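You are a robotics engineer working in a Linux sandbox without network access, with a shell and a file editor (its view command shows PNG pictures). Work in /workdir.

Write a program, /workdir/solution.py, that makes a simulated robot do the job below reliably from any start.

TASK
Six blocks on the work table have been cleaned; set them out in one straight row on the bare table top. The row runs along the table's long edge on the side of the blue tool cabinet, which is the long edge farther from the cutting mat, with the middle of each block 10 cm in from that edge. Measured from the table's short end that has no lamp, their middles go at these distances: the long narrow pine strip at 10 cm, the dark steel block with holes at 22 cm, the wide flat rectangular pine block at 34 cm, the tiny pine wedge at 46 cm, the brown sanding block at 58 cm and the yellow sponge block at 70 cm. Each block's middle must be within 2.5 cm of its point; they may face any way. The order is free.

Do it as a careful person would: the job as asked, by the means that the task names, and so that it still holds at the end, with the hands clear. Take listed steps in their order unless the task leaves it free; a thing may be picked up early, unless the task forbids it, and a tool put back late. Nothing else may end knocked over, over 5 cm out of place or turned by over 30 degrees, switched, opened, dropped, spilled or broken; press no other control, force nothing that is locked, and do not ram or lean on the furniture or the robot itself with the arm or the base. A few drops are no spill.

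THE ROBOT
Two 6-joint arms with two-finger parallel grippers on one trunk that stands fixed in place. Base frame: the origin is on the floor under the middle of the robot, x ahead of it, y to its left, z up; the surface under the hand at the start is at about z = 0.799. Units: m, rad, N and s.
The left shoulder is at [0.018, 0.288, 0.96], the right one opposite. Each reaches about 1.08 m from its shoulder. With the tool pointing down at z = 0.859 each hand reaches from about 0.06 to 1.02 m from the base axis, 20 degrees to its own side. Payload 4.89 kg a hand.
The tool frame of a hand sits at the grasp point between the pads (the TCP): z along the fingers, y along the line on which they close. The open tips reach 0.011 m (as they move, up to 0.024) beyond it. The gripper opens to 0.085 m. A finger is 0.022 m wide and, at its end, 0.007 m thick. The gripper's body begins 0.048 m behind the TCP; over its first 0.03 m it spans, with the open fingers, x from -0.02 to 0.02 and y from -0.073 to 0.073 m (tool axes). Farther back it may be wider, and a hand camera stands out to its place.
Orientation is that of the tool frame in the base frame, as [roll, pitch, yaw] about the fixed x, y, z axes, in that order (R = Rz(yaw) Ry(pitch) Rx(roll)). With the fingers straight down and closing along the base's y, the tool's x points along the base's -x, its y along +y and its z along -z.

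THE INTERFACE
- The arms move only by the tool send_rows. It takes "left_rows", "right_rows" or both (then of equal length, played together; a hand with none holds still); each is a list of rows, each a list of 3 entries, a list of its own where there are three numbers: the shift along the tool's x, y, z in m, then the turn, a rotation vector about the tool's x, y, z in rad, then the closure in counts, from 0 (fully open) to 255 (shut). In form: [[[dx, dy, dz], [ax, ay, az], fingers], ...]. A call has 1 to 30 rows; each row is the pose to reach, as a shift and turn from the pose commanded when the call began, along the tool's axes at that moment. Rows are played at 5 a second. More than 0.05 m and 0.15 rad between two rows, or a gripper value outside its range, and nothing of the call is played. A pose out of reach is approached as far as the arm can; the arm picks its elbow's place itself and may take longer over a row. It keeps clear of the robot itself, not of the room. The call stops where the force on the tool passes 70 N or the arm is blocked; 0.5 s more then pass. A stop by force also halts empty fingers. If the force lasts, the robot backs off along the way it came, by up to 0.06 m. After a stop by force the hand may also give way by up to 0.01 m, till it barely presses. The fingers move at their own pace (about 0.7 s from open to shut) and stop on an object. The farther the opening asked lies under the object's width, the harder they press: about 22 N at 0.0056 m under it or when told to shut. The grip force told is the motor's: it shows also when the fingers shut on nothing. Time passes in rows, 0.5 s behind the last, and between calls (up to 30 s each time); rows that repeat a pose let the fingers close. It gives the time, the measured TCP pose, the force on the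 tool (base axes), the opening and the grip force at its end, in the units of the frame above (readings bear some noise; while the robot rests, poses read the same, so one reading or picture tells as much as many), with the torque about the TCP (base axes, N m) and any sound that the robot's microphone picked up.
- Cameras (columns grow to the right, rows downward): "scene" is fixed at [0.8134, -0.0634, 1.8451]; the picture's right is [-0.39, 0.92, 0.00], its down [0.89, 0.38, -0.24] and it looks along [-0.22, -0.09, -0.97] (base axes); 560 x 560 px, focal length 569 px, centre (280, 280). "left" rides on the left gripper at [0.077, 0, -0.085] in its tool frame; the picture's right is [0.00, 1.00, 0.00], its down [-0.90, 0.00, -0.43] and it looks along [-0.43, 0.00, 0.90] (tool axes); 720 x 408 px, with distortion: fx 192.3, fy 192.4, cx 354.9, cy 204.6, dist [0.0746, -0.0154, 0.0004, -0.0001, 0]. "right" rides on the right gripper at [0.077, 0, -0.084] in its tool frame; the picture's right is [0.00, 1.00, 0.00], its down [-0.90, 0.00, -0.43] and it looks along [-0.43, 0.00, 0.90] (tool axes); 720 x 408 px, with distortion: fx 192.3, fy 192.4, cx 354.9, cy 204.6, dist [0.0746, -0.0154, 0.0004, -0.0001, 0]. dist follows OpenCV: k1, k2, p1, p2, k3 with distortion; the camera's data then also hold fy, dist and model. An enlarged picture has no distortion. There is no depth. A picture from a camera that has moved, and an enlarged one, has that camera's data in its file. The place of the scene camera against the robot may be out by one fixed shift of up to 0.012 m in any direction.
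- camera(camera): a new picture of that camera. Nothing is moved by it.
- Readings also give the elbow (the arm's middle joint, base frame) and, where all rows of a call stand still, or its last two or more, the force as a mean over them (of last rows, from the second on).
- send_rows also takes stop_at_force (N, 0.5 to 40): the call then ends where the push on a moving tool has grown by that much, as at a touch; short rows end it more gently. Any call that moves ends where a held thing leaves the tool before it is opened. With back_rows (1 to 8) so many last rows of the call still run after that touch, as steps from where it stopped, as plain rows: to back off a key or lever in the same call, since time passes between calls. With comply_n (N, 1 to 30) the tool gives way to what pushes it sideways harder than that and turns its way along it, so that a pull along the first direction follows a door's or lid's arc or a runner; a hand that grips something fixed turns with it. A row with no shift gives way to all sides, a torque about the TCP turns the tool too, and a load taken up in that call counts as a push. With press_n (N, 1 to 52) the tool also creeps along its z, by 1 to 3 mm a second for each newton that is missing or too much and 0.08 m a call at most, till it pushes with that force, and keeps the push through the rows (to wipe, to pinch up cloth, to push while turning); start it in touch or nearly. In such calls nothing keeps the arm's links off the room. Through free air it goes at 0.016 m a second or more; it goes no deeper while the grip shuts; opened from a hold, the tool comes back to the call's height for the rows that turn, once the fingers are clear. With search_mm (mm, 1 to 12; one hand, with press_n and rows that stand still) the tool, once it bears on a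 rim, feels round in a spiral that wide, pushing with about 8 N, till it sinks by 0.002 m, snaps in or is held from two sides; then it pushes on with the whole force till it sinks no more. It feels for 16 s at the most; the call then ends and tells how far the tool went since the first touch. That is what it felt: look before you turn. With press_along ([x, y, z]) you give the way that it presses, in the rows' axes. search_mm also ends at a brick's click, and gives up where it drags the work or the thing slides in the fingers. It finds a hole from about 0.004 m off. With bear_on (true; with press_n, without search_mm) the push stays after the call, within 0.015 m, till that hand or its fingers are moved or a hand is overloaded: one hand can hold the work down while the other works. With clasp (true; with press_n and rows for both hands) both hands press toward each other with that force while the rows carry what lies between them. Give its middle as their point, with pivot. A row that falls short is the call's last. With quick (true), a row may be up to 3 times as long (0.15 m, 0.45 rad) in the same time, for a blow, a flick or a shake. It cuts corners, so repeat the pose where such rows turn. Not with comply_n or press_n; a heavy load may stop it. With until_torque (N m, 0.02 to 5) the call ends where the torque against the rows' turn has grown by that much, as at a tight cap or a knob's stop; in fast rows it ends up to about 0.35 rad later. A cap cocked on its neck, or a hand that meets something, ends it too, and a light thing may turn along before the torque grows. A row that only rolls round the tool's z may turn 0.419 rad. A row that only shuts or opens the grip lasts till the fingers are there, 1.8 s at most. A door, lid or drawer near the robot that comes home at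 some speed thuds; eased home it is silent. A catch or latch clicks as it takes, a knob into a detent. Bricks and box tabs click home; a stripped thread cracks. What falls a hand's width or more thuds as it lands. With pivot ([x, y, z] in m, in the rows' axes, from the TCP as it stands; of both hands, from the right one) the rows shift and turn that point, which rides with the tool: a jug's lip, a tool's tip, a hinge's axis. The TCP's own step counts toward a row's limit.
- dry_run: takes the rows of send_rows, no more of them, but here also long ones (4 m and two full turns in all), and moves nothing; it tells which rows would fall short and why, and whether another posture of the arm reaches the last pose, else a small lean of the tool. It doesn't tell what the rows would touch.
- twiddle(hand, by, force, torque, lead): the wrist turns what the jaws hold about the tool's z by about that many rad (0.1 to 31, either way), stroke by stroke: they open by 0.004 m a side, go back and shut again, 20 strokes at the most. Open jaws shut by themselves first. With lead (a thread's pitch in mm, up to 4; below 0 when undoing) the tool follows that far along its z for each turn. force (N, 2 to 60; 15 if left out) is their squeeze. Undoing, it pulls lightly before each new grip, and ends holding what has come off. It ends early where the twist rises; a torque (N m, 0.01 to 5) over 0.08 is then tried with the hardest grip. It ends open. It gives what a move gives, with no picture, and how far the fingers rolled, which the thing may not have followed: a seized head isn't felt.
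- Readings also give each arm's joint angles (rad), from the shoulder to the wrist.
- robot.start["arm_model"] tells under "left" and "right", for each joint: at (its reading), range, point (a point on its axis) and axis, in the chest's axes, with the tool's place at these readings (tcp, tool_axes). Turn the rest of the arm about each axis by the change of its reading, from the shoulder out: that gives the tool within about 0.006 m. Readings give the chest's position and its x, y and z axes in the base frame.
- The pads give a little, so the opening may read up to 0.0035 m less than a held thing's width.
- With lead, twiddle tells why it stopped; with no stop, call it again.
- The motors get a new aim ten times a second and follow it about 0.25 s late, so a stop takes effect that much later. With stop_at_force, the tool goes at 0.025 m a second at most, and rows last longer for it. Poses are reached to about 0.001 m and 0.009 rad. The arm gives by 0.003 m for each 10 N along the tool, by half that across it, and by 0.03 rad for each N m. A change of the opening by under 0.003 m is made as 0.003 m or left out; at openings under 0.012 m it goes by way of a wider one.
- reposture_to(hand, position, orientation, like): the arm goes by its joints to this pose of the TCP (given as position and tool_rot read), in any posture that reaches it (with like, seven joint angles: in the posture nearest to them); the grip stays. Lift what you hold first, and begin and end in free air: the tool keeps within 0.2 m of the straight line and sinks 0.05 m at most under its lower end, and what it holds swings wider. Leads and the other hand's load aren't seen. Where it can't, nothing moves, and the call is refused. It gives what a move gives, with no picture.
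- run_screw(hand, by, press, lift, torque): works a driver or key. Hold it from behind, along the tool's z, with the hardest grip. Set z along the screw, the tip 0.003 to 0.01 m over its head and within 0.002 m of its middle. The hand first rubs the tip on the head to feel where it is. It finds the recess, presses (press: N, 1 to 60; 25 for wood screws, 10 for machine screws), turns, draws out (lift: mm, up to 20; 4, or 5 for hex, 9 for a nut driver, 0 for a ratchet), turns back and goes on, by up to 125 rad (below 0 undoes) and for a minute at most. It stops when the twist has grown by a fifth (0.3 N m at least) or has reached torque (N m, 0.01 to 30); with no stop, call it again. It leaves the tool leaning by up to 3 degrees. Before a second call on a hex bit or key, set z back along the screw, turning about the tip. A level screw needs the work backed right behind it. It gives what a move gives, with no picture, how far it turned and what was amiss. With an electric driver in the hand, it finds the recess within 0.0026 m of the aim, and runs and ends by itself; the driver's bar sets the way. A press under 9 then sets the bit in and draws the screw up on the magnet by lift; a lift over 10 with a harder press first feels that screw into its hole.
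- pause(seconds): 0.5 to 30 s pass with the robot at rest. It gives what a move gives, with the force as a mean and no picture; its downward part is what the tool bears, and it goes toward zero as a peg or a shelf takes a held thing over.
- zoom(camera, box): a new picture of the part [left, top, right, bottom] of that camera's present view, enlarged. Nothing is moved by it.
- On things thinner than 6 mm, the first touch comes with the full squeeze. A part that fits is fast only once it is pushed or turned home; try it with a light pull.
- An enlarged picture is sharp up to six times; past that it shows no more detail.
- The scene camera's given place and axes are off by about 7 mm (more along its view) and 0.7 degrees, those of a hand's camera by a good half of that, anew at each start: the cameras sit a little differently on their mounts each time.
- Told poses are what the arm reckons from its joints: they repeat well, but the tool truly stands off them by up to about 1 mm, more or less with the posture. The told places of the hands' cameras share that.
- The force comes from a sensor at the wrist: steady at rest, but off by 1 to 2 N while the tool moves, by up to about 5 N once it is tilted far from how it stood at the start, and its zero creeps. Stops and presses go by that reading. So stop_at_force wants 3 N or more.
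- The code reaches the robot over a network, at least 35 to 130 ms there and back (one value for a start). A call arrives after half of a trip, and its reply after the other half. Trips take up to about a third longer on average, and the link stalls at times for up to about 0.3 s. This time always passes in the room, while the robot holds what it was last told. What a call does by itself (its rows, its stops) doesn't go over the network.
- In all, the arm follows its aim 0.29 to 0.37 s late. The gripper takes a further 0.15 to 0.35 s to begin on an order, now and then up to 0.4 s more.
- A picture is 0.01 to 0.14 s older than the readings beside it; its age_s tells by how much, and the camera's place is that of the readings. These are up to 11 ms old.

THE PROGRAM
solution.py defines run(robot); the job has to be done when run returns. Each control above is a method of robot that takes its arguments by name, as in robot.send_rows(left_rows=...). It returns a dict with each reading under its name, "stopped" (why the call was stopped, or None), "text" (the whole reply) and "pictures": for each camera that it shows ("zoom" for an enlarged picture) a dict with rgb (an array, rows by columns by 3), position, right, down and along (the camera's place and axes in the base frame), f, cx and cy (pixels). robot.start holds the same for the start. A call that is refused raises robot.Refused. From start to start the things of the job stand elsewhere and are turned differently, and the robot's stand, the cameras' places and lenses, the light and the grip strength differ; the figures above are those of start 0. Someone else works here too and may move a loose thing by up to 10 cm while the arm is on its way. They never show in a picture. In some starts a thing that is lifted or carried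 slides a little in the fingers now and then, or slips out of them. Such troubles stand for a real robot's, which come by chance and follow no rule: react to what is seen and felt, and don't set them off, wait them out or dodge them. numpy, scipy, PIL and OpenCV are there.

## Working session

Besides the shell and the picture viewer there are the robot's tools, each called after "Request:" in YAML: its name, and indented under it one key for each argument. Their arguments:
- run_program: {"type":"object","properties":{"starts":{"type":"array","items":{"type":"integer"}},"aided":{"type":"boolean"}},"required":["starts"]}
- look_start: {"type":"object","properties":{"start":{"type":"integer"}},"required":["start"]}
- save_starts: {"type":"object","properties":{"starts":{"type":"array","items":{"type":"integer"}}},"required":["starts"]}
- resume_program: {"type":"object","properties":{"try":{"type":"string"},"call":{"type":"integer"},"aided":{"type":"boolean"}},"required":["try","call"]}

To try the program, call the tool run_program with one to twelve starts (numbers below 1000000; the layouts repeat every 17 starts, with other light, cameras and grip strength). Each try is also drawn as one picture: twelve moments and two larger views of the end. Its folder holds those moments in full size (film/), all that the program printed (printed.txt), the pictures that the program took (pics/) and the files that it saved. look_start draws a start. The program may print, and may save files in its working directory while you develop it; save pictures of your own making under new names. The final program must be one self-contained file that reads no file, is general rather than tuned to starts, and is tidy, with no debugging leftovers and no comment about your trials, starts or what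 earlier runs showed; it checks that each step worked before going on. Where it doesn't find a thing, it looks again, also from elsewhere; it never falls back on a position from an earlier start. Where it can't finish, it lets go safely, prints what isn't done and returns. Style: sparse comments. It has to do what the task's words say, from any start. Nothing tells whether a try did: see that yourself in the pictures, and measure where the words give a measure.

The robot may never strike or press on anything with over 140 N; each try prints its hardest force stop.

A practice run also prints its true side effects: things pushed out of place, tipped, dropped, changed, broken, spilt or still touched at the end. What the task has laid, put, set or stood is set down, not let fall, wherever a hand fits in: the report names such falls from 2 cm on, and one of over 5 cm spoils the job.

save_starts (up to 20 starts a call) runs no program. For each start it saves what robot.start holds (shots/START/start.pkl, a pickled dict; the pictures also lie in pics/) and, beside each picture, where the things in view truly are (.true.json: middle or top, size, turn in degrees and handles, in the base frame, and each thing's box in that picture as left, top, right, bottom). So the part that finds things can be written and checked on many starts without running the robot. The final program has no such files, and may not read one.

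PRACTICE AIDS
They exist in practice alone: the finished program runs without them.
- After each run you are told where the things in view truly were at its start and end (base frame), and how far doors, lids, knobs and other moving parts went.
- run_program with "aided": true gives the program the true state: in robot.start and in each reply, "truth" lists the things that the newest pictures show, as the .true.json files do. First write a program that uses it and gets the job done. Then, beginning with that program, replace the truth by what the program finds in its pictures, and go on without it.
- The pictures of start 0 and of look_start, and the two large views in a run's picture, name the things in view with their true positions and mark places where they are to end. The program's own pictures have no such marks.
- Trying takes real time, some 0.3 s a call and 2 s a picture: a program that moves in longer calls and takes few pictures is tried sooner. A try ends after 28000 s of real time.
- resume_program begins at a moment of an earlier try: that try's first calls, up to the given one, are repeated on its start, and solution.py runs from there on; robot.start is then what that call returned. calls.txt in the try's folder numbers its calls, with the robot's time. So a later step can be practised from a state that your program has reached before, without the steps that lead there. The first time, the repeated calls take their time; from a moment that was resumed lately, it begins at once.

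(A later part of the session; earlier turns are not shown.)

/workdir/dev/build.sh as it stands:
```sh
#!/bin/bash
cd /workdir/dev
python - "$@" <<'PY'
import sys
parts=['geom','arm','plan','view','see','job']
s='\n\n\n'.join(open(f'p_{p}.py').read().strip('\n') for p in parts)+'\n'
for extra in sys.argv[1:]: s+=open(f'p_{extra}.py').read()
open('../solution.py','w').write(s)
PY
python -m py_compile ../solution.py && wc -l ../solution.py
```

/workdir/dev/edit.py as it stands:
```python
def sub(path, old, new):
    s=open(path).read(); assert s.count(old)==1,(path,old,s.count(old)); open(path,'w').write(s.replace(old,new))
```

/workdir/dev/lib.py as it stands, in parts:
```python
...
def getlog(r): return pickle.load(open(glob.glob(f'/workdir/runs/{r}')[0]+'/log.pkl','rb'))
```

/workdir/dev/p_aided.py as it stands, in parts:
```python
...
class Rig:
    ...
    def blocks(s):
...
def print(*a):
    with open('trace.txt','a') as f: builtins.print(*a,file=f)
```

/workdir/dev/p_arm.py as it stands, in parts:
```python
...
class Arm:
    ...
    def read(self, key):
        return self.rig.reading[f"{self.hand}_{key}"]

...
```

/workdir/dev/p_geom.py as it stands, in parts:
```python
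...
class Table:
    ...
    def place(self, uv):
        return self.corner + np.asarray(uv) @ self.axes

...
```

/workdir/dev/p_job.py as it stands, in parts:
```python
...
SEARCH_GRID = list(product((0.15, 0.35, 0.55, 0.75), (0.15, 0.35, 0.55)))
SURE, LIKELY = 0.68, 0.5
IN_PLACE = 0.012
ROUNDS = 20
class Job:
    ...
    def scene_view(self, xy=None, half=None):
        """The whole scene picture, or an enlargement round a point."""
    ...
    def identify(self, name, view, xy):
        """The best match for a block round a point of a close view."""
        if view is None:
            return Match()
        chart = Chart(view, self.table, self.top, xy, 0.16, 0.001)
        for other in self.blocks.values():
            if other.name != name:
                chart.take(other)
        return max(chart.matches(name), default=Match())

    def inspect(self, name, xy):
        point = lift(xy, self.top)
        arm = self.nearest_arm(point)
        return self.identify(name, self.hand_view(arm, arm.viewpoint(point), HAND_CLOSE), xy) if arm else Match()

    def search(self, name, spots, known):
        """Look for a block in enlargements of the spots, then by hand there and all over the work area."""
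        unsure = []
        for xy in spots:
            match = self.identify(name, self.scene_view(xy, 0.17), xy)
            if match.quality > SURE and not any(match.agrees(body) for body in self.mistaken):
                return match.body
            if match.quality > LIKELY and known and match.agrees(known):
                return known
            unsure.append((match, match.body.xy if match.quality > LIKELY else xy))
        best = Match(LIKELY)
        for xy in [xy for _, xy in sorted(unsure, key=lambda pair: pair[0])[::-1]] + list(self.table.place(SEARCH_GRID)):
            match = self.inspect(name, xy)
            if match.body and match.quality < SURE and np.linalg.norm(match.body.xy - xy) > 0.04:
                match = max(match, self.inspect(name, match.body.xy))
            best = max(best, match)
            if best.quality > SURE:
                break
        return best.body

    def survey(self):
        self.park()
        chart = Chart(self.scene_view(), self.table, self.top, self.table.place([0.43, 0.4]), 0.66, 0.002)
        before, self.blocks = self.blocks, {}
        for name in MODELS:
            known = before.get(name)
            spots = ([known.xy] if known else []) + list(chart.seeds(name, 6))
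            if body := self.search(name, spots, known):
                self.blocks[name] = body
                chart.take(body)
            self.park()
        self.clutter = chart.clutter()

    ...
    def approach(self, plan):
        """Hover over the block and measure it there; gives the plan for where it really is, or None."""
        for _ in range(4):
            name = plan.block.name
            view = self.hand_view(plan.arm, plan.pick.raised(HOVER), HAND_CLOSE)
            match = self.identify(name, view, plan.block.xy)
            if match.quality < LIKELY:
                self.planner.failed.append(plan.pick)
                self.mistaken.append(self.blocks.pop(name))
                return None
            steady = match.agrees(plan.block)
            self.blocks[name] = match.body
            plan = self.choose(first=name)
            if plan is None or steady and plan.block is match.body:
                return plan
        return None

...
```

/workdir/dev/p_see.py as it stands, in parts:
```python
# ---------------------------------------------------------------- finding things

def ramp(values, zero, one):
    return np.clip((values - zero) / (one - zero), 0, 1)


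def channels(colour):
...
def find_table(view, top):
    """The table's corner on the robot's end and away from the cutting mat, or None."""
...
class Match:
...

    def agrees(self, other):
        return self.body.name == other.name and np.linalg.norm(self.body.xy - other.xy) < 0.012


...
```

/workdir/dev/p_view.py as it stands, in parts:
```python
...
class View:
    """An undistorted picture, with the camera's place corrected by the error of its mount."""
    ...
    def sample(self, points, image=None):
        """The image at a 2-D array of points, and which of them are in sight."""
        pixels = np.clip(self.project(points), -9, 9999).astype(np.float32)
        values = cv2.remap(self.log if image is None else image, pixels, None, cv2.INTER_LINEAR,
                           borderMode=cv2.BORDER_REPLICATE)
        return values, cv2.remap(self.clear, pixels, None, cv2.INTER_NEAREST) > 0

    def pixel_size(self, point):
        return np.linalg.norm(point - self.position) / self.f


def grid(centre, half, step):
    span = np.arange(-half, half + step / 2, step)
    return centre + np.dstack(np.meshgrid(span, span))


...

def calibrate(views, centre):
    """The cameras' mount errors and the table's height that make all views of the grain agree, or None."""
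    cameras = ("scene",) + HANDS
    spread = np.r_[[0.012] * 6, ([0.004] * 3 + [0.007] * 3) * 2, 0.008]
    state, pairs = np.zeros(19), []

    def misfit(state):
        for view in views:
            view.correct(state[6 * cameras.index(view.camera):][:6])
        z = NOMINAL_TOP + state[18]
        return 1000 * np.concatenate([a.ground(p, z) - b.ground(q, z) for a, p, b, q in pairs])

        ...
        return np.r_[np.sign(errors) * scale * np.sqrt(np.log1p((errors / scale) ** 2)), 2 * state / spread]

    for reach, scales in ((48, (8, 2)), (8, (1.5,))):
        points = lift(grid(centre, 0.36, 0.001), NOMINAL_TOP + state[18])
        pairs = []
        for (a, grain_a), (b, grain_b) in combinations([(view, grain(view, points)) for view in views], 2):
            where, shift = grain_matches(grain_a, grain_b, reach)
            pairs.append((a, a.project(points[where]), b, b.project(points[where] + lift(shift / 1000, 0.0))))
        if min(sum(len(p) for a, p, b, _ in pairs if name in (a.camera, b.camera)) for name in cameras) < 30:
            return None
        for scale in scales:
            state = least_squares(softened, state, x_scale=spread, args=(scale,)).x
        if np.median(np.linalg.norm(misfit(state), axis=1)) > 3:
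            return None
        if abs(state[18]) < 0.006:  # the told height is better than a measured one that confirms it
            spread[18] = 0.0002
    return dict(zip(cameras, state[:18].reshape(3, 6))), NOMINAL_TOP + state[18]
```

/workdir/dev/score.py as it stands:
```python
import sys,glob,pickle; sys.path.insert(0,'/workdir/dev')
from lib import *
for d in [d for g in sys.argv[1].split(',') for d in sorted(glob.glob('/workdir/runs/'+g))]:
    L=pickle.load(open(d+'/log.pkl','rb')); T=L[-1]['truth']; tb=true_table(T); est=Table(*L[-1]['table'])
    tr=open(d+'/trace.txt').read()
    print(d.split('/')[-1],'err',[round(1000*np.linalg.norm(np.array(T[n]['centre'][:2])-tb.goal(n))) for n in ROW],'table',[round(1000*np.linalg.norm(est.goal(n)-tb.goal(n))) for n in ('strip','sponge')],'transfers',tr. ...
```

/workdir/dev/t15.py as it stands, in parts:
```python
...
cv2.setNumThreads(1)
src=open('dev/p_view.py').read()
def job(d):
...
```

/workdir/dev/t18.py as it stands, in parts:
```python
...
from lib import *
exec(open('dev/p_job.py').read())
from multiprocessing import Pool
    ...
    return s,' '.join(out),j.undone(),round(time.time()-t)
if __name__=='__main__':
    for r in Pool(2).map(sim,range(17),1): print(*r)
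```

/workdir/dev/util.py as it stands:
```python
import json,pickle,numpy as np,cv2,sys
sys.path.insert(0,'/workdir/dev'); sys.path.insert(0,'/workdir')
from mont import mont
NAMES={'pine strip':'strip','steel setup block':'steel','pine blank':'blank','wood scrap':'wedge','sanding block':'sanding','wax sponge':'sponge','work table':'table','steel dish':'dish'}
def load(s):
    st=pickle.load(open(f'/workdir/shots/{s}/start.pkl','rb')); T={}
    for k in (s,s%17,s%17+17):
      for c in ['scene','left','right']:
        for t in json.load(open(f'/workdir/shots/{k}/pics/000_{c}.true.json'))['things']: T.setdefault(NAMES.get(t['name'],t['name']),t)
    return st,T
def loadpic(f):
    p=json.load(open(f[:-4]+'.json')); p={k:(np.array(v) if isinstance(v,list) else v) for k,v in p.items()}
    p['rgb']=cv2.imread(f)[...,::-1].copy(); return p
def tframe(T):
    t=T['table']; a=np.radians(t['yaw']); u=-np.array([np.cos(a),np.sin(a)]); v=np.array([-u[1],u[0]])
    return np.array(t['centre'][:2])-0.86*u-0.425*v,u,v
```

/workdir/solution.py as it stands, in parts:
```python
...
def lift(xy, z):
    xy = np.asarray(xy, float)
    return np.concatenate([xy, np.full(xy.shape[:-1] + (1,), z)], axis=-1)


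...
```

```bash
cd /workdir; python dev/score.py '017_*'; for d in runs/017_*; do echo == $d; awk '/mess done/{f=1} f' $d/trace.txt | grep "transfer\|no view\|False\|left the" | cut -c1-110; grep "mess" $d/trace.txt; awk '/mess done/{f=1} f' $d/trace.txt | grep "id .* steel" | head -3; done
```

```text
017_start35 err [2, 1, 3, 6, 4, 1] table [1, 1] transfers 8 ids 88 slips 0  434.9 end 540s real
017_start36 err [2, 0, 1, 7, 1, 4] table [1, 1] transfers 9 ids 75 slips 1  407.8 end 491s real
017_start49 err [2, 1, 1, 2, 2, 4] table [1, 1] transfers 8 ids 67 slips 0  329.2 end 394s real
017_start50 err [1, 9, 2, 2, 5, 7] table [2, 2] transfers 7 ids 62 slips 0  320.9 end 419s real
017_start51 err [3, 5, 2, 1, 5, 5] table [2, 3] transfers 7 ids 72 slips 0  352.4 end 462s real
017_start52 err [2, 2, 2, 2, 3, 2] table [2, 2] transfers 9 ids 84 slips 0  407.2 end 482s real
== runs/017_start35
 182.9 transfer steel right cost 4.8 w 0.051 o 0.075 yaw 0.77->0.78 tilt 0.00 to [0.22 0.1 ] clutter [[0.49, 0
 215.8 transfer strip right cost 4.9 w 0.045 o 0.069 yaw -0.79->0.78 tilt 0.00 to [0.1 0.1] clutter [[0.48, 0.
 250.0 transfer sanding right cost 5.1 w 0.062 o 0.085 yaw -0.79->0.78 tilt 0.00 to [0.58 0.1 ] clutter [[0.48
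 282.7 transfer blank right cost 5.3 w 0.075 o 0.085 yaw -0.79->0.78 tilt 0.00 to [0.34 0.1 ] clutter [[0.49, 
 315.5 transfer wedge right cost 4.9 w 0.019 o 0.043 yaw 0.99->0.78 tilt 0.00 to [0.46 0.1 ] clutter [[0.48, 0
 376.5 transfer sponge right cost 8.8 w 0.046 o 0.070 yaw -1.96->-2.36 tilt 0.75 to [0.7 0.1] clutter [[0.49, 
  47.4 mess mode 1
 168.4 mess done
 173.6   id 25 steel scene [0.81  0.359] q 0.51 (array([0.812, 0.348]), 135, 0.051) err [ 584.8 -234.7] 0.6s
 173.6   id 26 steel scene [0.228 0.093] q 0.81 (array([0.232, 0.099]), 44, 0.0254) err [-0.2 -0.5] 0.8s
 182.9   id 31 steel right [0.232 0.099] q 0.90 (array([0.232, 0.099]), 44, 0.0254) err [-0.5 -0.9] 1.5s
== runs/017_start36
 179.0 transfer wedge right cost 4.9 w 0.020 o 0.044 yaw 0.72->0.77 tilt 0.00 to [0.46 0.1 ] clutter [[0.48, 0
 214.3 transfer sanding left cost 4.9 w 0.062 o 0.085 yaw 0.40->0.00 tilt 0.00 to [0.58 0.1 ] clutter [[0.48, 
 249.7 transfer steel right cost 4.9 w 0.051 o 0.075 yaw -0.01->0.00 tilt 0.00 to [0.22 0.1 ] clutter [[0.48, 
 282.9 transfer sponge left cost 5.1 w 0.046 o 0.070 yaw -1.00->0.00 tilt 0.00 to [0.7 0.1] clutter [[0.48, 0.
 319.2 transfer blank right cost 5.2 w 0.075 o 0.085 yaw 1.57->0.00 tilt 0.00 to [0.34 0.1 ] clutter [[0.48, 0
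 331.6   STOP stopped in row 10 (right hand): the held thing left the tool; the comm
 331.6   holds False 0.0645 0.0 dz 0.0196
 350.1 transfer blank right cost 5.0 w 0.075 o 0.085 yaw 0.79->0.00 tilt 0.00 to [0.34 0.1 ] clutter [[0.48, 0
 382.6 transfer strip left cost 5.8 w 0.045 o 0.069 yaw -1.57->0.00 tilt 0.00 to [0.1 0.1] clutter [[0.48, 0.5
  46.7 mess mode 0
 166.9 mess done
 170.3   id 24 steel scene [0.236 0.096] q 0.84 (array([0.238, 0.099]), 0, 0.0254) err [-0.4 -0.1] 0.6s
 205.0   id 32 steel scene [0.238 0.099] q 0.83 (array([0.238, 0.099]), 0, 0.0254) err [-0.4 -0.1] 0.7s
 241.3   id 40 steel scene [0.238 0.099] q 0.83 (array([0.238, 0.099]), 0, 0.0254) err [-0.4 -0.3] 0.5s
== runs/017_start49
 138.0 transfer steel right cost 4.8 w 0.051 o 0.075 yaw 0.78->0.78 tilt 0.00 to [0.22 0.1 ] clutter [[0.48, 0
 169.8 transfer strip right cost 4.9 w 0.045 o 0.069 yaw -0.79->0.78 tilt 0.00 to [0.1 0.1] clutter [[0.49, 0.
 204.7 transfer sanding right cost 5.1 w 0.062 o 0.085 yaw -0.87->0.78 tilt 0.00 to [0.58 0.1 ] clutter [[0.48
 237.7 transfer blank right cost 5.2 w 0.075 o 0.085 yaw -0.79->0.78 tilt 0.00 to [0.34 0.1 ] clutter [[0.49, 
 269.7 transfer wedge left cost 5.2 w 0.020 o 0.036 yaw -0.85->-1.59 tilt 0.00 to [0.46 0.1 ] clutter [[0.48, 
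 305.0 transfer sponge right cost 5.3 w 0.046 o 0.070 yaw 0.67->0.78 tilt 0.00 to [0.7 0.1] clutter [[0.49, 0.
  46.8 mess mode 0
 103.4 mess: no plan wedge
 125.8 mess done
 129.7   id 24 steel scene [0.237 0.118] q 0.87 (array([0.235, 0.101]), 45, 0.0254) err [-0.3  1.2] 0.9s
 138.0   id 29 steel right [0.235 0.101] q 0.91 (array([0.235, 0.101]), 45, 0.0254) err [0.2 0.5] 0.6s
 160.7   id 32 steel scene [0.22 0.1 ] q 0.88 (array([0.219, 0.105]), 45, 0.0254) err [3.2 5.3] 1.0s
== runs/017_start50
 155.8 transfer strip right cost 4.9 w 0.045 o 0.069 yaw -0.79->0.79 tilt 0.00 to [0.1 0.1] clutter [[0.48, 0.
 190.7 transfer sanding right cost 5.1 w 0.062 o 0.085 yaw -0.79->0.79 tilt 0.00 to [0.58 0.1 ] clutter [[0.48
 222.8 transfer blank right cost 5.2 w 0.075 o 0.085 yaw -0.79->0.79 tilt 0.00 to [0.34 0.1 ] clutter [[0.48, 
 255.7 transfer wedge left cost 5.2 w 0.019 o 0.043 yaw -0.65->0.79 tilt 0.00 to [0.46 0.1 ] clutter [[0.49, 0
 293.4 transfer sponge right cost 8.7 w 0.046 o 0.070 yaw -2.07->-2.36 tilt 0.75 to [0.7 0.1] clutter [[0.48, 
  48.2 mess mode 1
 107.2 mess: no plan wedge
 140.7 mess done
 145.8   id 25 steel scene [0.228 0.093] q 0.82 (array([0.229, 0.1  ]), 45, 0.0254) err [ 0.6 -1. ] 0.8s
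 182.3   id 34 steel scene [0.229 0.1  ] q 0.82 (array([0.229, 0.1  ]), 45, 0.0254) err [ 0.6 -1. ] 0.7s
 215.3   id 42 steel scene [0.229 0.1  ] q 0.82 (array([0.229, 0.1  ]), 45, 0.0254) err [ 0.6 -1. ] 0.6s
== runs/017_start51
 194.5 transfer strip right cost 4.9 w 0.045 o 0.055 yaw -0.78->0.79 tilt 0.00 to [0.1 0.1] clutter [[0.48, 0.
 227.3 transfer wedge left cost 5.0 w 0.019 o 0.043 yaw 0.33->0.79 tilt 0.00 to [0.46 0.1 ] clutter [[0.48, 0.
 261.9 transfer sanding right cost 5.1 w 0.062 o 0.085 yaw -0.79->0.79 tilt 0.00 to [0.58 0.1 ] clutter [[0.48
 294.0 transfer blank right cost 5.2 w 0.075 o 0.085 yaw -0.79->0.79 tilt 0.00 to [0.34 0.1 ] clutter [[0.48, 
 326.5 transfer sponge right cost 8.0 w 0.046 o 0.070 yaw -1.94->-2.35 tilt 0.60 to [0.7 0.1] clutter [[0.48, 
  47.0 mess mode 1
 167.7 mess done
 172.6   id 26 steel scene [0.813 0.366] q 0.58 (array([0.802, 0.358]), 46, 0.051) err [ 592.5 -225.8] 0.6s
 172.6   id 27 steel scene [0.494 0.531] q 0.41 (array([0.493, 0.516]), 152, 0.051) err [484.1 103.8] 0.6s
 172.6   id 28 steel scene [0.46  0.557] q 0.43 (array([0.487, 0.515]), 151, 0.051) err [479.1 107. ] 0.6s
== runs/017_start52
 173.8 transfer steel right cost 4.8 w 0.051 o 0.075 yaw 0.78->0.79 tilt 0.00 to [0.22 0.1 ] clutter [[0.49, 0
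 206.2 transfer strip right cost 4.9 w 0.045 o 0.069 yaw -0.79->0.79 tilt 0.00 to [0.1 0.1] clutter [[0.49, 0.
 240.2 transfer sanding right cost 5.1 w 0.062 o 0.085 yaw -0.78->0.79 tilt 0.00 to [0.58 0.1 ] clutter [[0.49
 256.5   lowered False dz 0.0198
 264.4   lowered False dz 0.0200
 281.7 transfer sanding right cost 5.1 w 0.062 o 0.085 yaw -0.76->0.79 tilt 0.00 to [0.58 0.1 ] clutter [[0.49
 314.7 transfer blank right cost 5.3 w 0.075 o 0.085 yaw -0.79->0.79 tilt 0.00 to [0.34 0.1 ] clutter [[0.49, 
 348.0 transfer wedge right cost 4.9 w 0.019 o 0.043 yaw 1.08->0.79 tilt 0.00 to [0.46 0.1 ] clutter [[0.49, 0
 383.0 transfer sponge right cost 6.1 w 0.046 o 0.070 yaw 1.28->0.79 tilt -0.15 to [0.7 0.1] clutter [[0.49, 0
  47.8 mess mode 0
 157.7 mess done
 161.9   id 28 steel scene [0.809 0.371] q 0.63 (array([0.803, 0.371]), 44, 0.051) err [ 594.7 -211.5] 0.6s
 161.9   id 29 steel scene [0.233 0.124] q 0.82 (array([0.232, 0.101]), 45, 0.0254) err [0.8 1.2] 0.8s
 173.8   id 39 steel right [0.232 0.101] q 0.89 (array([0.232, 0.101]), 45, 0.0254) err [0.8 1.2] 0.8s
```

```bash
cd /workdir; python - <<'E'
import sys; sys.path.insert(0,'dev')
from edit import sub
s=open('dev/p_job.py').read()
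a=s.index('    def search('); b=s.index('    def survey(')
s=s[:a]+'''    def search(self, name, spots, known):
        """Look for a block in enlargements of the spots, then by hand there and all over the work area."""
        looks = []
        for xy in spots:
            match = self.identify(name, self.scene_view(xy, 0.17), xy)
            if known and match.confirms(known):
                return match.body if match.quality > SURE else known
            looks.append((match, match.body.xy if match.quality > LIKELY else xy))
        looks.sort(key=lambda look: look[0], reverse=True)
        if looks and looks[0][0].quality > SURE and not any(map(looks[0][0].confirms, self.mistaken)):
            return looks[0][0].body
        best = Match((LIKELY + SURE) / 2)
        for xy in [xy for _, xy in looks] + list(self.table.place(SEARCH_GRID)):
            match = self.inspect(name, xy)
            if match.body and match.quality < SURE and np.linalg.norm(match.body.xy - xy) > 0.04:
                match = max(match, self.inspect(name, match.body.xy))
            best = max(best, match)
            if best.quality > SURE:
                break
        return best.body

'''+s[b:]
open('dev/p_job.py','w').write(s)
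sub('dev/p_job.py','''            if match.quality < LIKELY:
                self.planner.failed.append(plan.pick)
                self.mistaken.append(self.blocks.pop(name))
                return None
            steady = match.agrees(plan.block)
''','''            steady = match.confirms(plan.block)
            if not steady and match.quality < SURE:
                self.planner.failed.append(plan.pick)
                self.mistaken.append(self.blocks.pop(name))
                return None
''')
sub('dev/p_job.py','SURE, LIKELY = 0.68, 0.5\n','')
sub('dev/p_see.py','''    def agrees(self, other):
        return self.body.name == other.name and np.linalg.norm(self.body.xy - other.xy) < 0.012
''','''    def confirms(self, body):
        return self.quality > LIKELY and self.body.name == body.name and np.linalg.norm(self.body.xy - body.xy) < 0.012
''')
sub('dev/p_see.py','''finding things

''','''finding things

SURE, LIKELY = 0.68, 0.5


''')
E
ls runs/014_start37/pics | head -30; cat runs/014_start37/pics/$(ls runs/014_start37/pics | grep json | sed -n 3p)
```

```text
000_left.json
000_left.png
000_right.json
000_right.png
000_scene.json
000_scene.png
004_scene.json
004_scene.png
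005_zoom.json
005_zoom.png
007_zoom.json
007_zoom.png
010_zoom.json
010_zoom.png
012_zoom.json
012_zoom.png
015_zoom.json
015_zoom.png
019_zoom.json
019_zoom.png
021_zoom.json
021_zoom.png
024_zoom.json
024_zoom.png
026_zoom.json
026_zoom.png
029_scene.json
029_scene.png
031_zoom.json
031_zoom.png
{"position": [0.8879, -0.0297, 1.805], "right": [-0.2885, 0.9575, 0.0], "down": [0.9081, 0.2737, -0.3169], "along": [-0.3034, -0.0914, -0.9485], "f": 521.7, "cx": 280.0, "cy": 280.0, "age_s": 0.029}
```

```bash
cd /workdir; cat > dev/t19.py <<'E'
import sys,json; sys.path.insert(0,'dev')
from lib import *
from multiprocessing import Pool
cv2.setNumThreads(1)
src=open('dev/p_view.py').read()
src=src.replace("        if min(sum(len(p)","        STAT.append([sum(len(p) for a, p, b, _ in pairs if name in (a.camera, b.camera)) for name in cameras])\n        if min(sum(len(p)")
src=src.replace("        if np.median(np.linalg","        STAT.append((round(float(np.median(np.linalg.norm(misfit(state), axis=1))),2),round(1000*float(state[18]),1)))\n        if np.median(np.linalg")
def job(d):
    g=dict(globals()); g['STAT']=[]; exec(src,g)
    fs=sorted(glob.glob(d+'/pics/*.png'))[3:]; sc=[i for i,f in enumerate(fs) if 'scene' in f]
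    first=loadpic(fs[sc[0]]); zs=[loadpic(f) for f in fs[sc[0]+1:sc[1]]]
    tb=find_table(View(first,'scene',np.zeros(6)),.799)
    n=len(zs)-1
    cams=['scene']+['left']*4+['right']*4
    if len(zs)!=9: return d,len(zs)
    r=g['calibrate']([g['View'](p,c,np.zeros(6)) for p,c in zip(zs,cams)],tb.place([.33,.28]))
    return d[-11:],g['STAT'],r is not None
if __name__=='__main__':
    for r in Pool(2).map(job,sorted(glob.glob('runs/014_*')+glob.glob('runs/017_*')+glob.glob('runs/010_*')),1): print(*r)
E
OMP_NUM_THREADS=1 python dev/t19.py
```

```text
010_start20 [[970, 1824, 1845], (1.06, -0.0), [965, 1835, 1870], (1.02, -0.1)] True
010_start21 [[927, 1844, 1870], (0.82, 2.0), [862, 1729, 1747], (0.79, 0.1)] True
010_start22 [[897, 1750, 1736], (0.89, 0.8), [877, 1744, 1702], (0.82, 0.1)] True
010_start23 [[1048, 2048, 2079], (0.46, 0.3), [1122, 2233, 2184], (0.16, 0.0)] True
010_start24 [[996, 1956, 1967], (0.71, 2.9), [950, 1859, 1907], (0.68, 0.3)] True
010_start25 [[931, 1965, 1982], (0.76, 0.9), [891, 1798, 1800], (0.7, 0.0)] True
010_start26 [[927, 1936, 1923], (0.73, 1.1), [912, 1926, 1914], (0.61, 0.1)] True
010_start27 [[864, 1797, 1765], (0.68, 1.9), [812, 1731, 1713], (0.67, 0.1)] True
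010_start28 [[951, 1938, 1935], (0.79, 1.2), [888, 1896, 1831], (0.67, 0.1)] True
010_start29 [[928, 1797, 1815], (1.19, 3.1), [932, 1822, 1926], (1.16, 0.2)] True
010_start30 [[907, 1891, 1867], (0.48, -0.2), [902, 1860, 1847], (0.27, -0.0)] True
010_start31 [[944, 1893, 1866], (0.64, 1.0), [914, 1800, 1835], (0.62, 0.1)] True
014_start37 [[934, 1866, 1854], (1.12, 1.0), [890, 1779, 1778], (1.25, 0.0)] True
014_start38 [[902, 1828, 1826], (0.73, 1.8), [862, 1738, 1795], (0.67, 0.2)] True
014_start39 [[881, 1683, 1735], (0.89, 2.6), [951, 1897, 1842], (0.82, 0.2)] True
014_start40 [[1067, 2094, 2091], (0.84, 0.2), [1039, 2041, 2035], (0.8, -0.0)] True
014_start41 [[1016, 1966, 1961], (0.63, 1.5), [1003, 1900, 1876], (0.49, 0.1)] True
014_start42 [[914, 1908, 1844], (0.72, 1.3), [884, 1879, 1782], (0.64, 0.0)] True
014_start43 [[952, 1935, 1942], (0.72, 0.8), [989, 2044, 1976], (0.75, 0.1)] True
014_start44 [[807, 1729, 1821], (0.7, 3.0), [812, 1807, 1792], (0.53, 0.1)] True
014_start45 [[939, 1943, 1896], (0.9, -0.0), [944, 1950, 1951], (0.82, -0.0)] True
014_start46 [[927, 1861, 1840], (0.9, 0.7), [948, 1896, 1941], (0.92, 0.1)] True
014_start47 [[865, 1836, 1828], (0.48, -0.6), [793, 1713, 1713], (0.29, -0.1)] True
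014_start48 [[922, 1692, 1690], (0.88, 0.4), [944, 1907, 1823], (0.87, 0.0)] True
017_start35 [[910, 1879, 1826], (0.87, 2.2), [870, 1843, 1829], (0.76, 0.1)] True
017_start36 [[1022, 2096, 2115], (1.11, 2.3), [945, 1941, 1969], (1.1, 0.1)] True
017_start49 [[890, 1800, 1774], (0.83, 0.4), [828, 1752, 1702], (0.81, 0.0)] True
017_start50 [[940, 1912, 1921], (0.83, -0.3), [897, 1858, 1841], (0.81, -0.0)] True
017_start51 [[923, 1855, 1895], (0.7, 1.6), [945, 1932, 1978], (0.58, 0.1)] True
017_start52 [[949, 1919, 1914], (0.71, 1.5), [897, 1787, 1799], (0.69, 0.1)] True
```

```bash
cd /workdir; grep -i "sanding\|STOP\|hold" runs/010_start21/trace.txt | awk '$1>115 && $1<215' | cut -c1-170; python - <<'E'
import sys; sys.path.insert(0,'dev')
from lib import *
L=getlog('010_start21'); last=None
for i,e in enumerate(L):
    t=e['truth']['sanding']; k=(t['centre'],t['yaw'])
    if k!=last: print(i,round(e['time'],1),e['kind'],e['cam'],k)
    last=k
E
OMP_NUM_THREADS=1 python dev/t13.py 16
```

```text
 116.7   id 21 sanding scene [0.571 0.326] q 0.87 (array([0.571, 0.326]), 135, 0.03) err [-2.3  0.9] 2.8s
 127.2   id 23 sanding right [0.571 0.326] q 0.85 (array([0.57 , 0.339]), 135, 0.03) err [ 6.2 10.9] 0.9s
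 127.2 transfer sanding right cost 1.4 w 0.062 o 0.085 yaw -0.79->0.79 tilt 0.00 to [0.58 0.1 ] clutter [[0.48, 0.54]]
 134.0   STOP stopped in row 5 (right hand): the force on the tool changed by as muc
 134.0   holds False 0.0852 0.7 dz 0.0152
 134.0   holds False 0.0852 0.7 dz 0.0152
 141.1   id 29 sanding scene [0.57  0.339] q 0.87 (array([0.57 , 0.326]), 135, 0.03) err [-3.1  2.4] 0.9s
 151.3   id 31 sanding right [0.57  0.326] q 0.85 (array([0.569, 0.34 ]), 135, 0.03) err [ 6.1 12.2] 1.0s
 151.3 transfer sanding right cost 1.5 w 0.062 o 0.085 yaw 2.35->0.79 tilt 0.00 to [0.58 0.1 ] clutter [[0.48, 0.54]]
 163.4   STOP stopped in row 5 (right hand): the force on the tool changed by as muc
 163.4   holds False 0.0852 1.3 dz 0.0150
 163.4   holds False 0.0852 1.3 dz 0.0150
 173.2   id 37 sanding scene [0.569 0.34 ] q 0.87 (array([0.571, 0.326]), 135, 0.03) err [-2.6  1.6] 0.8s
 183.3   id 39 sanding right [0.571 0.326] q 0.85 (array([0.569, 0.326]), 135, 0.03) err [-3.6  2.9] 2.0s
 183.3 transfer sanding right cost 1.3 w 0.062 o 0.085 yaw -0.79->0.79 tilt 0.00 to [0.58 0.1 ] clutter [[0.48, 0.55]]
 192.0   holds True 0.0621 40.7 dz 0.0004
 193.4   holds True 0.0621 40.5 dz 0.0199
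 197.0   holds True 0.0621 40.4 dz 0.0208
 199.2   STOP stopped in row 8 (right hand): the force on the tool changed by as muc
 207.1   id 45 sanding scene [0.58 0.1 ] q 0.83 (array([0.576, 0.106]), 45, 0.03) err [-1.4  4.1] 1.0s
0 46.3 survey scene ([0.865, -0.074, 0.814], 135.0)
24 141.1 survey scene ([0.865, -0.075, 0.814], 135.0)
40 207.1 survey scene ([0.712, -0.237, 0.814], -135.0)
(9, 910, 5, ['sanding'], ('sanding', [0.67, 0.28], [0.96, -0.18]))
(9, 914, 7, [], ('sanding', [0.63, 0.37], [1.0, -0.08]))
(9, 915, 7, [], ('sanding', [0.58, 0.38], [0.98, -0.05]))
(11, 1111, 5, ['wedge'], ('wedge', [0.43, 0.49], [0.91, 0.1]))
272 2 435.6570301055908
```

```bash
cd /workdir; cat dev/t10.py | head -50; grep -h "  id .* \(left\|right\) " runs/014_*/trace.txt runs/017_*/trace.txt | python -c "
import sys,re,numpy as np
from collections import defaultdict
D=defaultdict(list)
for l in sys.stdin:
    m=re.search(r'id \d+ (\w+) .* q ([\d.]+).*err \[\s*(\S+)\s+(\S+?)\s*\]',l)
    if m and float(m[2])>.55: D[m[1]].append((np.hypot(float(m[3]),float(m[4])),float(m[2])))
for n,v in D.items(): v=np.array(v); print(n,len(v),np.sort(v[:,0])[-5:].round(1),np.sort(v[:,1])[:3])
"
```

```text
import sys; sys.path.insert(0,'dev')
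from lib import *
from multiprocessing import Pool
cv2.setNumThreads(1)
def job(d):
    L=pickle.load(open(d+'/log.pkl','rb')); out=[]; done=set()
    for k,e in enumerate(L):
        if e['kind']!='identify' or NAMESEL and e['name'] not in NAMESEL: continue
        key=(e['name'],e['cam'],tuple(np.round(e['xy']/0.03).astype(int)))
        if key in done: continue
        done.add(key); n=e['name']; ch=entry_chart(e)
        for o,i,xy,yaw in e['others']:
            if o!=n and o!='wedge': ch.take(true_blocks(e['truth'])[o])
        c=sorted([(m.quality,m.body) for m in ch.matches(n)],key=lambda c:-c[0]); B=true_blocks(e['truth']).get(n)
        if B is None: continue
        tb=Table(*e['table']); uv=lambda p:np.round((p-tb.corner)@tb.axes.T,2).tolist()
        good=[x for x in c if np.linalg.norm(x[1].xy-B.xy)<.012 and x[1].foot is B.foot]
        oth=[x for x in c if not any(x is g for g in good)]
        far=max([(x[0],uv(x[1].xy)) for x in oth if np.linalg.norm(x[1].xy-B.xy)>.03],default=(0,0)); alt=max([x[0] for x in oth if np.linalg.norm(x[1].xy-B.xy)<=.03],default=0)
        near=np.linalg.norm(e['xy']-B.xy)<.035; tag=d.split('/')[-1]+':%d'%k
        if good:
            q,b=good[0]; per=2*np.pi if n=='wedge' else np.pi; er=(b.xy-B.xy)@turn2(B.yaw)*1000
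            out.append((n,e['cam']=='scene',near,q,alt,far[0],abs(er[0]),abs(er[1]),abs(np.degrees((b.yaw-B.yaw+per/2)%per-per/2)),tag,far[1]))
        else: out.append((n,e['cam']=='scene',near,0,alt,far[0],0,0,0,tag,far[1]))
    return out
NAMESEL=[a for a in sys.argv[2:]]
if __name__=='__main__':
    R=sum(Pool(2).map(job,[d for g in sys.argv[1].split(',') for d in sorted(glob.glob('/workdir/runs/'+g))],1),[]); pickle.dump(R,open('dev/R.pkl','wb'))
    p=lambda x,q:np.percentile(x,q).round(2).tolist()
    for sc in (True,False):
        for n in MODELS:
            al=[x for x in R if x[0]==n and x[1]==sc]; r=[x for x in al if x[2]]
            if not r: continue
            a=np.array([x[3:9] for x in r]); w=max(al,key=lambda x:x[5])
            print('scene' if sc else 'hand',n,len(r),'q',p(a[:,0],[0,10,50]),min(r,key=lambda x:x[3])[9],'q-alt',p(a[:,0]-a[:,1],[0,50]),min(r,key=lambda x:x[3]-x[4])[9],'far %.2f'%w[5],w[9],w[10],'ex',p(a[:,3],[50,100]),'ey',p(a[:,4],[50,100]),'yaw',p(a[:,5],[50,100]))
strip 18 [1.4 1.7 1.7 1.9 2.2] [0.8  0.85 0.85]
sponge 18 [4.1 4.1 4.3 4.7 4.9] [0.61 0.62 0.62]
sanding 22 [3.7 3.9 4.1 4.6 4.9] [0.81 0.81 0.83]
steel 22 [1.6 1.7 1.7 1.9 2.1] [0.86 0.87 0.88]
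wedge 21 [2.4 2.6 5.5 5.7 6. ] [0.71 0.71 0.73]
blank 19 [1.2 1.2 1.4 1.4 2.1] [0.81 0.81 0.82]
```

```bash
cd /workdir; OMP_NUM_THREADS=1 python dev/t10.py '010_*,014_*' sanding sponge; grep -h "  id .* sponge \(left\|right\) " runs/014_*/trace.txt runs/017_*/trace.txt runs/010_*/trace.txt -H | awk '{print $1,$4,$6}' > /tmp/a; grep -H "  id .* sponge \(left\|right\) " runs/014_*/trace.txt runs/017_*/trace.txt | sed 's/(array.*err/err/' | cut -c1-120
```

```text
scene sponge 58 q [0.72, 0.76, 0.8] 014_start40:13 q-alt [0.72, 0.8] 014_start40:13 far 0.00 010_start20:1 0 ex [3.18, 6.35] ey [0.95, 4.79] yaw [0.28, 1.74]
scene sanding 51 q [0.74, 0.83, 0.86] 014_start43:51 q-alt [0.74, 0.86] 014_start43:51 far 0.00 010_start20:9 0 ex [0.49, 6.07] ey [1.02, 4.35] yaw [0.0, 2.27]
hand sponge 24 q [0.72, 0.74, 0.79] 014_start38:15 q-alt [0.72, 0.79] 014_start38:15 far 0.00 010_start20:19 0 ex [2.69, 3.9] ey [1.52, 3.21] yaw [0.32, 3.48]
hand sanding 30 q [0.78, 0.84, 0.88] 010_start24:74 q-alt [0.31, 0.88] 010_start31:62 far 0.32 014_start38:32 [0.63, 0.29] ex [3.09, 5.11] ey [1.07, 2.21] yaw [0.0, 1.36]
runs/014_start37/trace.txt: 110.8   id 17 sponge right [0.694 0.166] q 0.81 err [1.5 4.5] 0.2s
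runs/014_start38/trace.txt: 107.3   id 15 sponge right [0.595 0.238] q 0.72 err [-2.7 -2.5] 0.2s
runs/014_start39/trace.txt: 205.4   id 41 sponge right [0.722 0.227] q 0.75 err [-0.6  1.7] 0.2s
runs/014_start40/trace.txt: 113.0   id 19 sponge right [0.552 0.215] q 0.78 err [-0.6 -2.8] 0.2s
runs/014_start41/trace.txt: 213.5   id 40 sponge right [0.76  0.206] q 0.75 err [-0.8  3.1] 0.2s
runs/014_start42/trace.txt: 257.0   id 47 sponge right [0.591 0.335] q 0.81 err [0.8 2.4] 0.2s
runs/014_start43/trace.txt: 171.3   id 31 sponge right [0.689 0.176] q 0.77 err [-0.6 -4.1] 0.2s
runs/014_start44/trace.txt: 252.5   id 47 sponge right [0.663 0.31 ] q 0.74 err [-2.8  1.2] 0.2s
runs/014_start45/trace.txt: 238.2   id 51 sponge right [0.767 0.241] q 0.77 err [1.3 3.2] 0.3s
runs/014_start46/trace.txt: 248.0   id 48 sponge right [0.642 0.334] q 0.80 err [3.3 0.6] 0.4s
runs/014_start47/trace.txt: 237.2   id 50 sponge right [0.754 0.259] q 0.80 err [2.  1.8] 0.2s
runs/014_start48/trace.txt: 107.4   id 16 sponge right [0.766 0.129] q 0.81 err [-1.4 -2.7] 0.7s
runs/017_start35/trace.txt: 376.5   id 80 sponge right [0.634 0.424] q 0.62 err [2.6 0.5] 0.2s
runs/017_start36/trace.txt: 282.9   id 53 sponge left [0.64  0.215] q 0.81 err [-1.6 -4.6] 0.2s
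runs/017_start49/trace.txt: 305.0   id 69 sponge right [0.656 0.304] q 0.77 err [4.2 0.7] 0.2s
runs/017_start50/trace.txt: 293.4   id 63 sponge right [0.664 0.413] q 0.61 err [-3.2 -2. ] 0.2s
runs/017_start51/trace.txt: 326.5   id 73 sponge right [0.639 0.441] q 0.62 err [-3.9 -0.8] 0.2s
runs/017_start52/trace.txt: 383.0   id 87 sponge right [0.614 0.331] q 0.78 err [1. 4.] 0.2s
```

```bash
cd /workdir; python - <<'E'
import sys; sys.path.insert(0,'dev')
from edit import sub
sub('dev/p_view.py','''    def pixel_size(self''','''    def shows(self, point):
        return self.sample(lift(grid(point[:2], 0.04, 0.02), point[2]))[1].any()

    def pixel_size(self''')
sub('dev/p_job.py','''        if view is None:
            return Match()
''','''        if view is None or not view.shows(lift(xy, self.top)):
            return Match()
''')
E
dev/build.sh; python -m pyflakes solution.py 2>/dev/null; awk 'length>120{print FILENAME": "FNR": "length}' solution.py; cat dev/p_job.py
```

```text
981 ../solution.py
solution.py: 343: 121
solution.py: 691: 124
solution.py: 896: 124
# ---------------------------------------------------------------- the job

HAND_WIDE, HAND_CLOSE, HAND_AHEAD = [0, 0, 720, 408], [155, 70, 555, 297], [170, 20, 540, 230]
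CALIBRATION_POSES = (([0.0, 0.0], 0.20, 0.0, 0.0), ([0.02, -0.03], 0.15, 1.4, 0.3),
                     ([0.0, 0.05], 0.15, 0.0, -0.3), ([0.02, 0.03], 0.18, -1.4, 0.0))
SEARCH_GRID = list(product((0.15, 0.35, 0.55, 0.75), (0.15, 0.35, 0.55)))
IN_PLACE = 0.012
ROUNDS = 20


class Job:
    def __init__(self, robot):
        self.robot, self.reading = robot, dict(robot.start)
        self.arms = [Arm(self, hand) for hand in HANDS]
        self.mounts = dict.fromkeys(("scene",) + HANDS, np.zeros(6))
        self.top, self.table, self.planner = NOMINAL_TOP, None, None
        self.blocks, self.clutter, self.mistaken = {}, [], []

    def call(self, name, **arguments):
        reply = getattr(self.robot, name)(**arguments)
        self.reading.update(reply)
        return reply

    def park(self, but=None):
        for arm in self.arms:
            if arm is not but:
                arm.park()

    def scene_view(self, xy=None, half=None):
        """The whole scene picture, or an enlargement round a point."""
        if xy is None:
            return View(self.call("camera", camera="scene")["pictures"]["scene"], "scene", self.mounts["scene"])
        whole, point = View(self.robot.start["pictures"]["scene"], "scene", self.mounts["scene"]), lift(xy, self.top)
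        size = round(2 * half / whole.pixel_size(point))
        corner = np.clip(whole.project(point) - size / 2, 0, len(whole.clear) - size).astype(int)
        return self.zoom("scene", np.r_[corner, corner + size].tolist())

    def zoom(self, camera, box):
        return View(self.call("zoom", camera=camera, box=box)["pictures"]["zoom"], camera, self.mounts[camera])

    def hand_view(self, arm, pose, box):
        """The picture of a hand's camera from a pose, or None if the hand doesn't get there."""
        self.park(but=arm)
        if not arm.travel(pose):
            return None
        view = self.zoom(arm.hand, box)
        for finger in finger_points(pose, arm.opening):
            view.hide(finger)
        return view

    def overviews(self):
        self.park()
        yield self.scene_view()
        for arm, x in product(self.arms, (0.45, 0.6)):
            yield self.hand_view(arm, Pose(np.array([x, 0.05 * arm.side, 1.2])), HAND_WIDE)

    def locate_table(self):
        self.table = next(filter(None, (find_table(view, self.top) for view in self.overviews() if view)), None)
        if not self.table:
            raise Trouble("the table's edges weren't found")

    def calibrate(self):
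        for centre in np.array([[0.30, 0.25], [0.22, 0.36], [0.42, 0.2]]):
            self.park()
            views = [self.scene_view(self.table.place(centre + 0.03), 0.3)]
            for arm, (shift, height, yaw, tilt) in product(self.arms, CALIBRATION_POSES):
                pose = Pose(lift(self.table.place(centre + shift), self.top + height), yaw, tilt)
                if arm.reaches(pose) and (view := self.hand_view(arm, pose, HAND_AHEAD)):
                    views.append(view)
            if result := calibrate(views, self.table.place(centre + 0.03)):
                self.mounts, self.top = result
                return
        raise Trouble("the cameras' pictures couldn't be brought to agree")

    def nearest_arm(self, point):
        return min((arm for arm in self.arms if arm.viewpoint(point)),
                   key=lambda arm: np.linalg.norm(arm.base - point), default=None)

    def identify(self, name, view, xy):
        """The best match for a block round a point of a close view."""
        if view is None or not view.shows(lift(xy, self.top)):
            return Match()
        chart = Chart(view, self.table, self.top, xy, 0.16, 0.001)
        for other in self.blocks.values():
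            if other.name != name:
                chart.take(other)
        return max(chart.matches(name), default=Match())

    def inspect(self, name, xy):
        point = lift(xy, self.top)
        arm = self.nearest_arm(point)
        return self.identify(name, self.hand_view(arm, arm.viewpoint(point), HAND_CLOSE), xy) if arm else Match()

    def search(self, name, spots, known):
        """Look for a block in enlargements of the spots, then by hand there and all over the work area."""
        looks = []
        for xy in spots:
            match = self.identify(name, self.scene_view(xy, 0.17), xy)
            if known and match.confirms(known):
                return match.body if match.quality > SURE else known
            looks.append((match, match.body.xy if match.quality > LIKELY else xy))
        looks.sort(key=lambda look: look[0], reverse=True)
        if looks and looks[0][0].quality > SURE and not any(map(looks[0][0].confirms, self.mistaken)):
            return looks[0][0].body
        best = Match((LIKELY + SURE) / 2)
        for xy in [xy for _, xy in looks] + list(self.table.place(SEARCH_GRID)):
            match = self.inspect(name, xy)
            if match.body and match.quality < SURE and np.linalg.norm(match.body.xy - xy) > 0.04:
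                match = max(match, self.inspect(name, match.body.xy))
            best = max(best, match)
            if best.quality > SURE:
                break
        return best.body

    def survey(self):
        self.park()
        chart = Chart(self.scene_view(), self.table, self.top, self.table.place([0.43, 0.4]), 0.66, 0.002)
        before, self.blocks = self.blocks, {}
        for name in MODELS:
            known = before.get(name)
            spots = ([known.xy] if known else []) + list(chart.seeds(name, 6))
            if body := self.search(name, spots, known):
                self.blocks[name] = body
                chart.take(body)
            self.park()
        self.clutter = chart.clutter()

    def undone(self):
        return [name for name in ROW if name not in self.blocks
                or np.linalg.norm(self.blocks[name].xy - self.table.goal(name)) > IN_PLACE]

    def obstacles(self, name, blocks):
        return ([body for body in blocks.values() if body.name != name]
                + [body for body in self.clutter if outside(body.outline, blocks[name].xy) > 0])

    def to_goal(self, names, blocks):
        plans = [self.planner.best(blocks[name], [(self.table.goal(name), 0.0)], self.obstacles(name, blocks))
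                 for name in names]
        return min(filter(None, plans), key=lambda plan: plan.cost, default=None)

    def choose(self, first=None):
        """The next move: a block to its goal, or else one out of the way."""
        names = [name for name in self.undone() if name in self.blocks]
        if plan := self.to_goal([name for name in names if name == first], self.blocks) or self.to_goal(names, self.blocks):
            return plan
        spare = self.table.place(list(product(np.arange(0.1, 0.71, 0.1), (0.26, 0.32))))
        for name in sorted(self.blocks if names else [], key=lambda name: (name != first, name not in names)):
            spots = [(xy, 5 * np.linalg.norm(xy - self.table.goal(name))) for xy in spare]
            plan = self.planner.best(self.blocks[name], spots, self.obstacles(name, self.blocks))
            if plan and self.to_goal(names, {**self.blocks, name: plan.placed}):
                return plan
        return None

    def approach(self, plan):
        """Hover over the block and measure it there; gives the plan for where it really is, or None."""
        for _ in range(4):
            name = plan.block.name
            view = self.hand_view(plan.arm, plan.pick.raised(HOVER), HAND_CLOSE)
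            match = self.identify(name, view, plan.block.xy)
            steady = match.confirms(plan.block)
            if not steady and match.quality < SURE:
                self.planner.failed.append(plan.pick)
                self.mistaken.append(self.blocks.pop(name))
                return None
            self.blocks[name] = match.body
            plan = self.choose(first=name)
            if plan is None or steady and plan.block is match.body:
                return plan
        return None

    def holds(self, plan):
        return plan.arm.read("grasp_force") > 1.5 and -0.015 < plan.arm.read("opening") - plan.width < 0.008

    def lower(self, plan):
        """Lower the held block till it stands. False if it meets something above the table top."""
        arm, level = plan.arm, plan.pick.p[2]
        for _ in range(2):
            here = arm.pose()
            if here.p[2] > level + 0.003:
                arm.move(here.raised(level - 0.003 - here.p[2]), step=0.004, stop_at_force=4)
        return arm.pose().p[2] < level + 0.014

    def transfer(self, plan):
        arm, way = plan.arm, plan.way
        self.park(but=arm)
        if not arm.travel(plan.pick.raised(HOVER)):
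            self.planner.failed.append(plan.pick)
            return
        arm.grip(plan.opening)
        try:
            if arm.move(plan.pick, stop_at_force=6):
                arm.grip(plan.width - 0.011)
            if self.holds(plan) and arm.move(way[0], step=0.015) and self.holds(plan):
                if arm.move(*way[1:], step=0.03):
                    self.blocks[plan.block.name] = plan.placed
            else:
                self.planner.failed.append(plan.pick)
        finally:
            if self.holds(plan) and not self.lower(plan):
                arm.move(*(q.raised(0.004) for q in way[::-1]), step=0.02)
                self.lower(plan)
            if arm.opening < plan.width:
                arm.grip(plan.width + 0.014)
            arm.move(arm.pose().raised(HOVER), step=0.025)
            arm.grip(FULL_OPENING)

    def set_out(self):
        self.locate_table()
        self.calibrate()
        self.locate_table()
        self.planner = Planner(self.arms, self.table, self.top)
        self.survey()
        for _ in range(ROUNDS):
            if not (plan := self.choose()):
                return
            if plan := self.approach(plan):
                self.transfer(plan)
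            self.survey()


def run(robot):
    job = Job(robot)
    for step in job.set_out, job.park:
        try:
            step()
        except (Trouble, robot.Refused) as trouble:
            print("Stopped:", trouble)
    undone = job.undone()
    print("Not in place: " + ", ".join(undone) if undone else "All six blocks are in place.")
```

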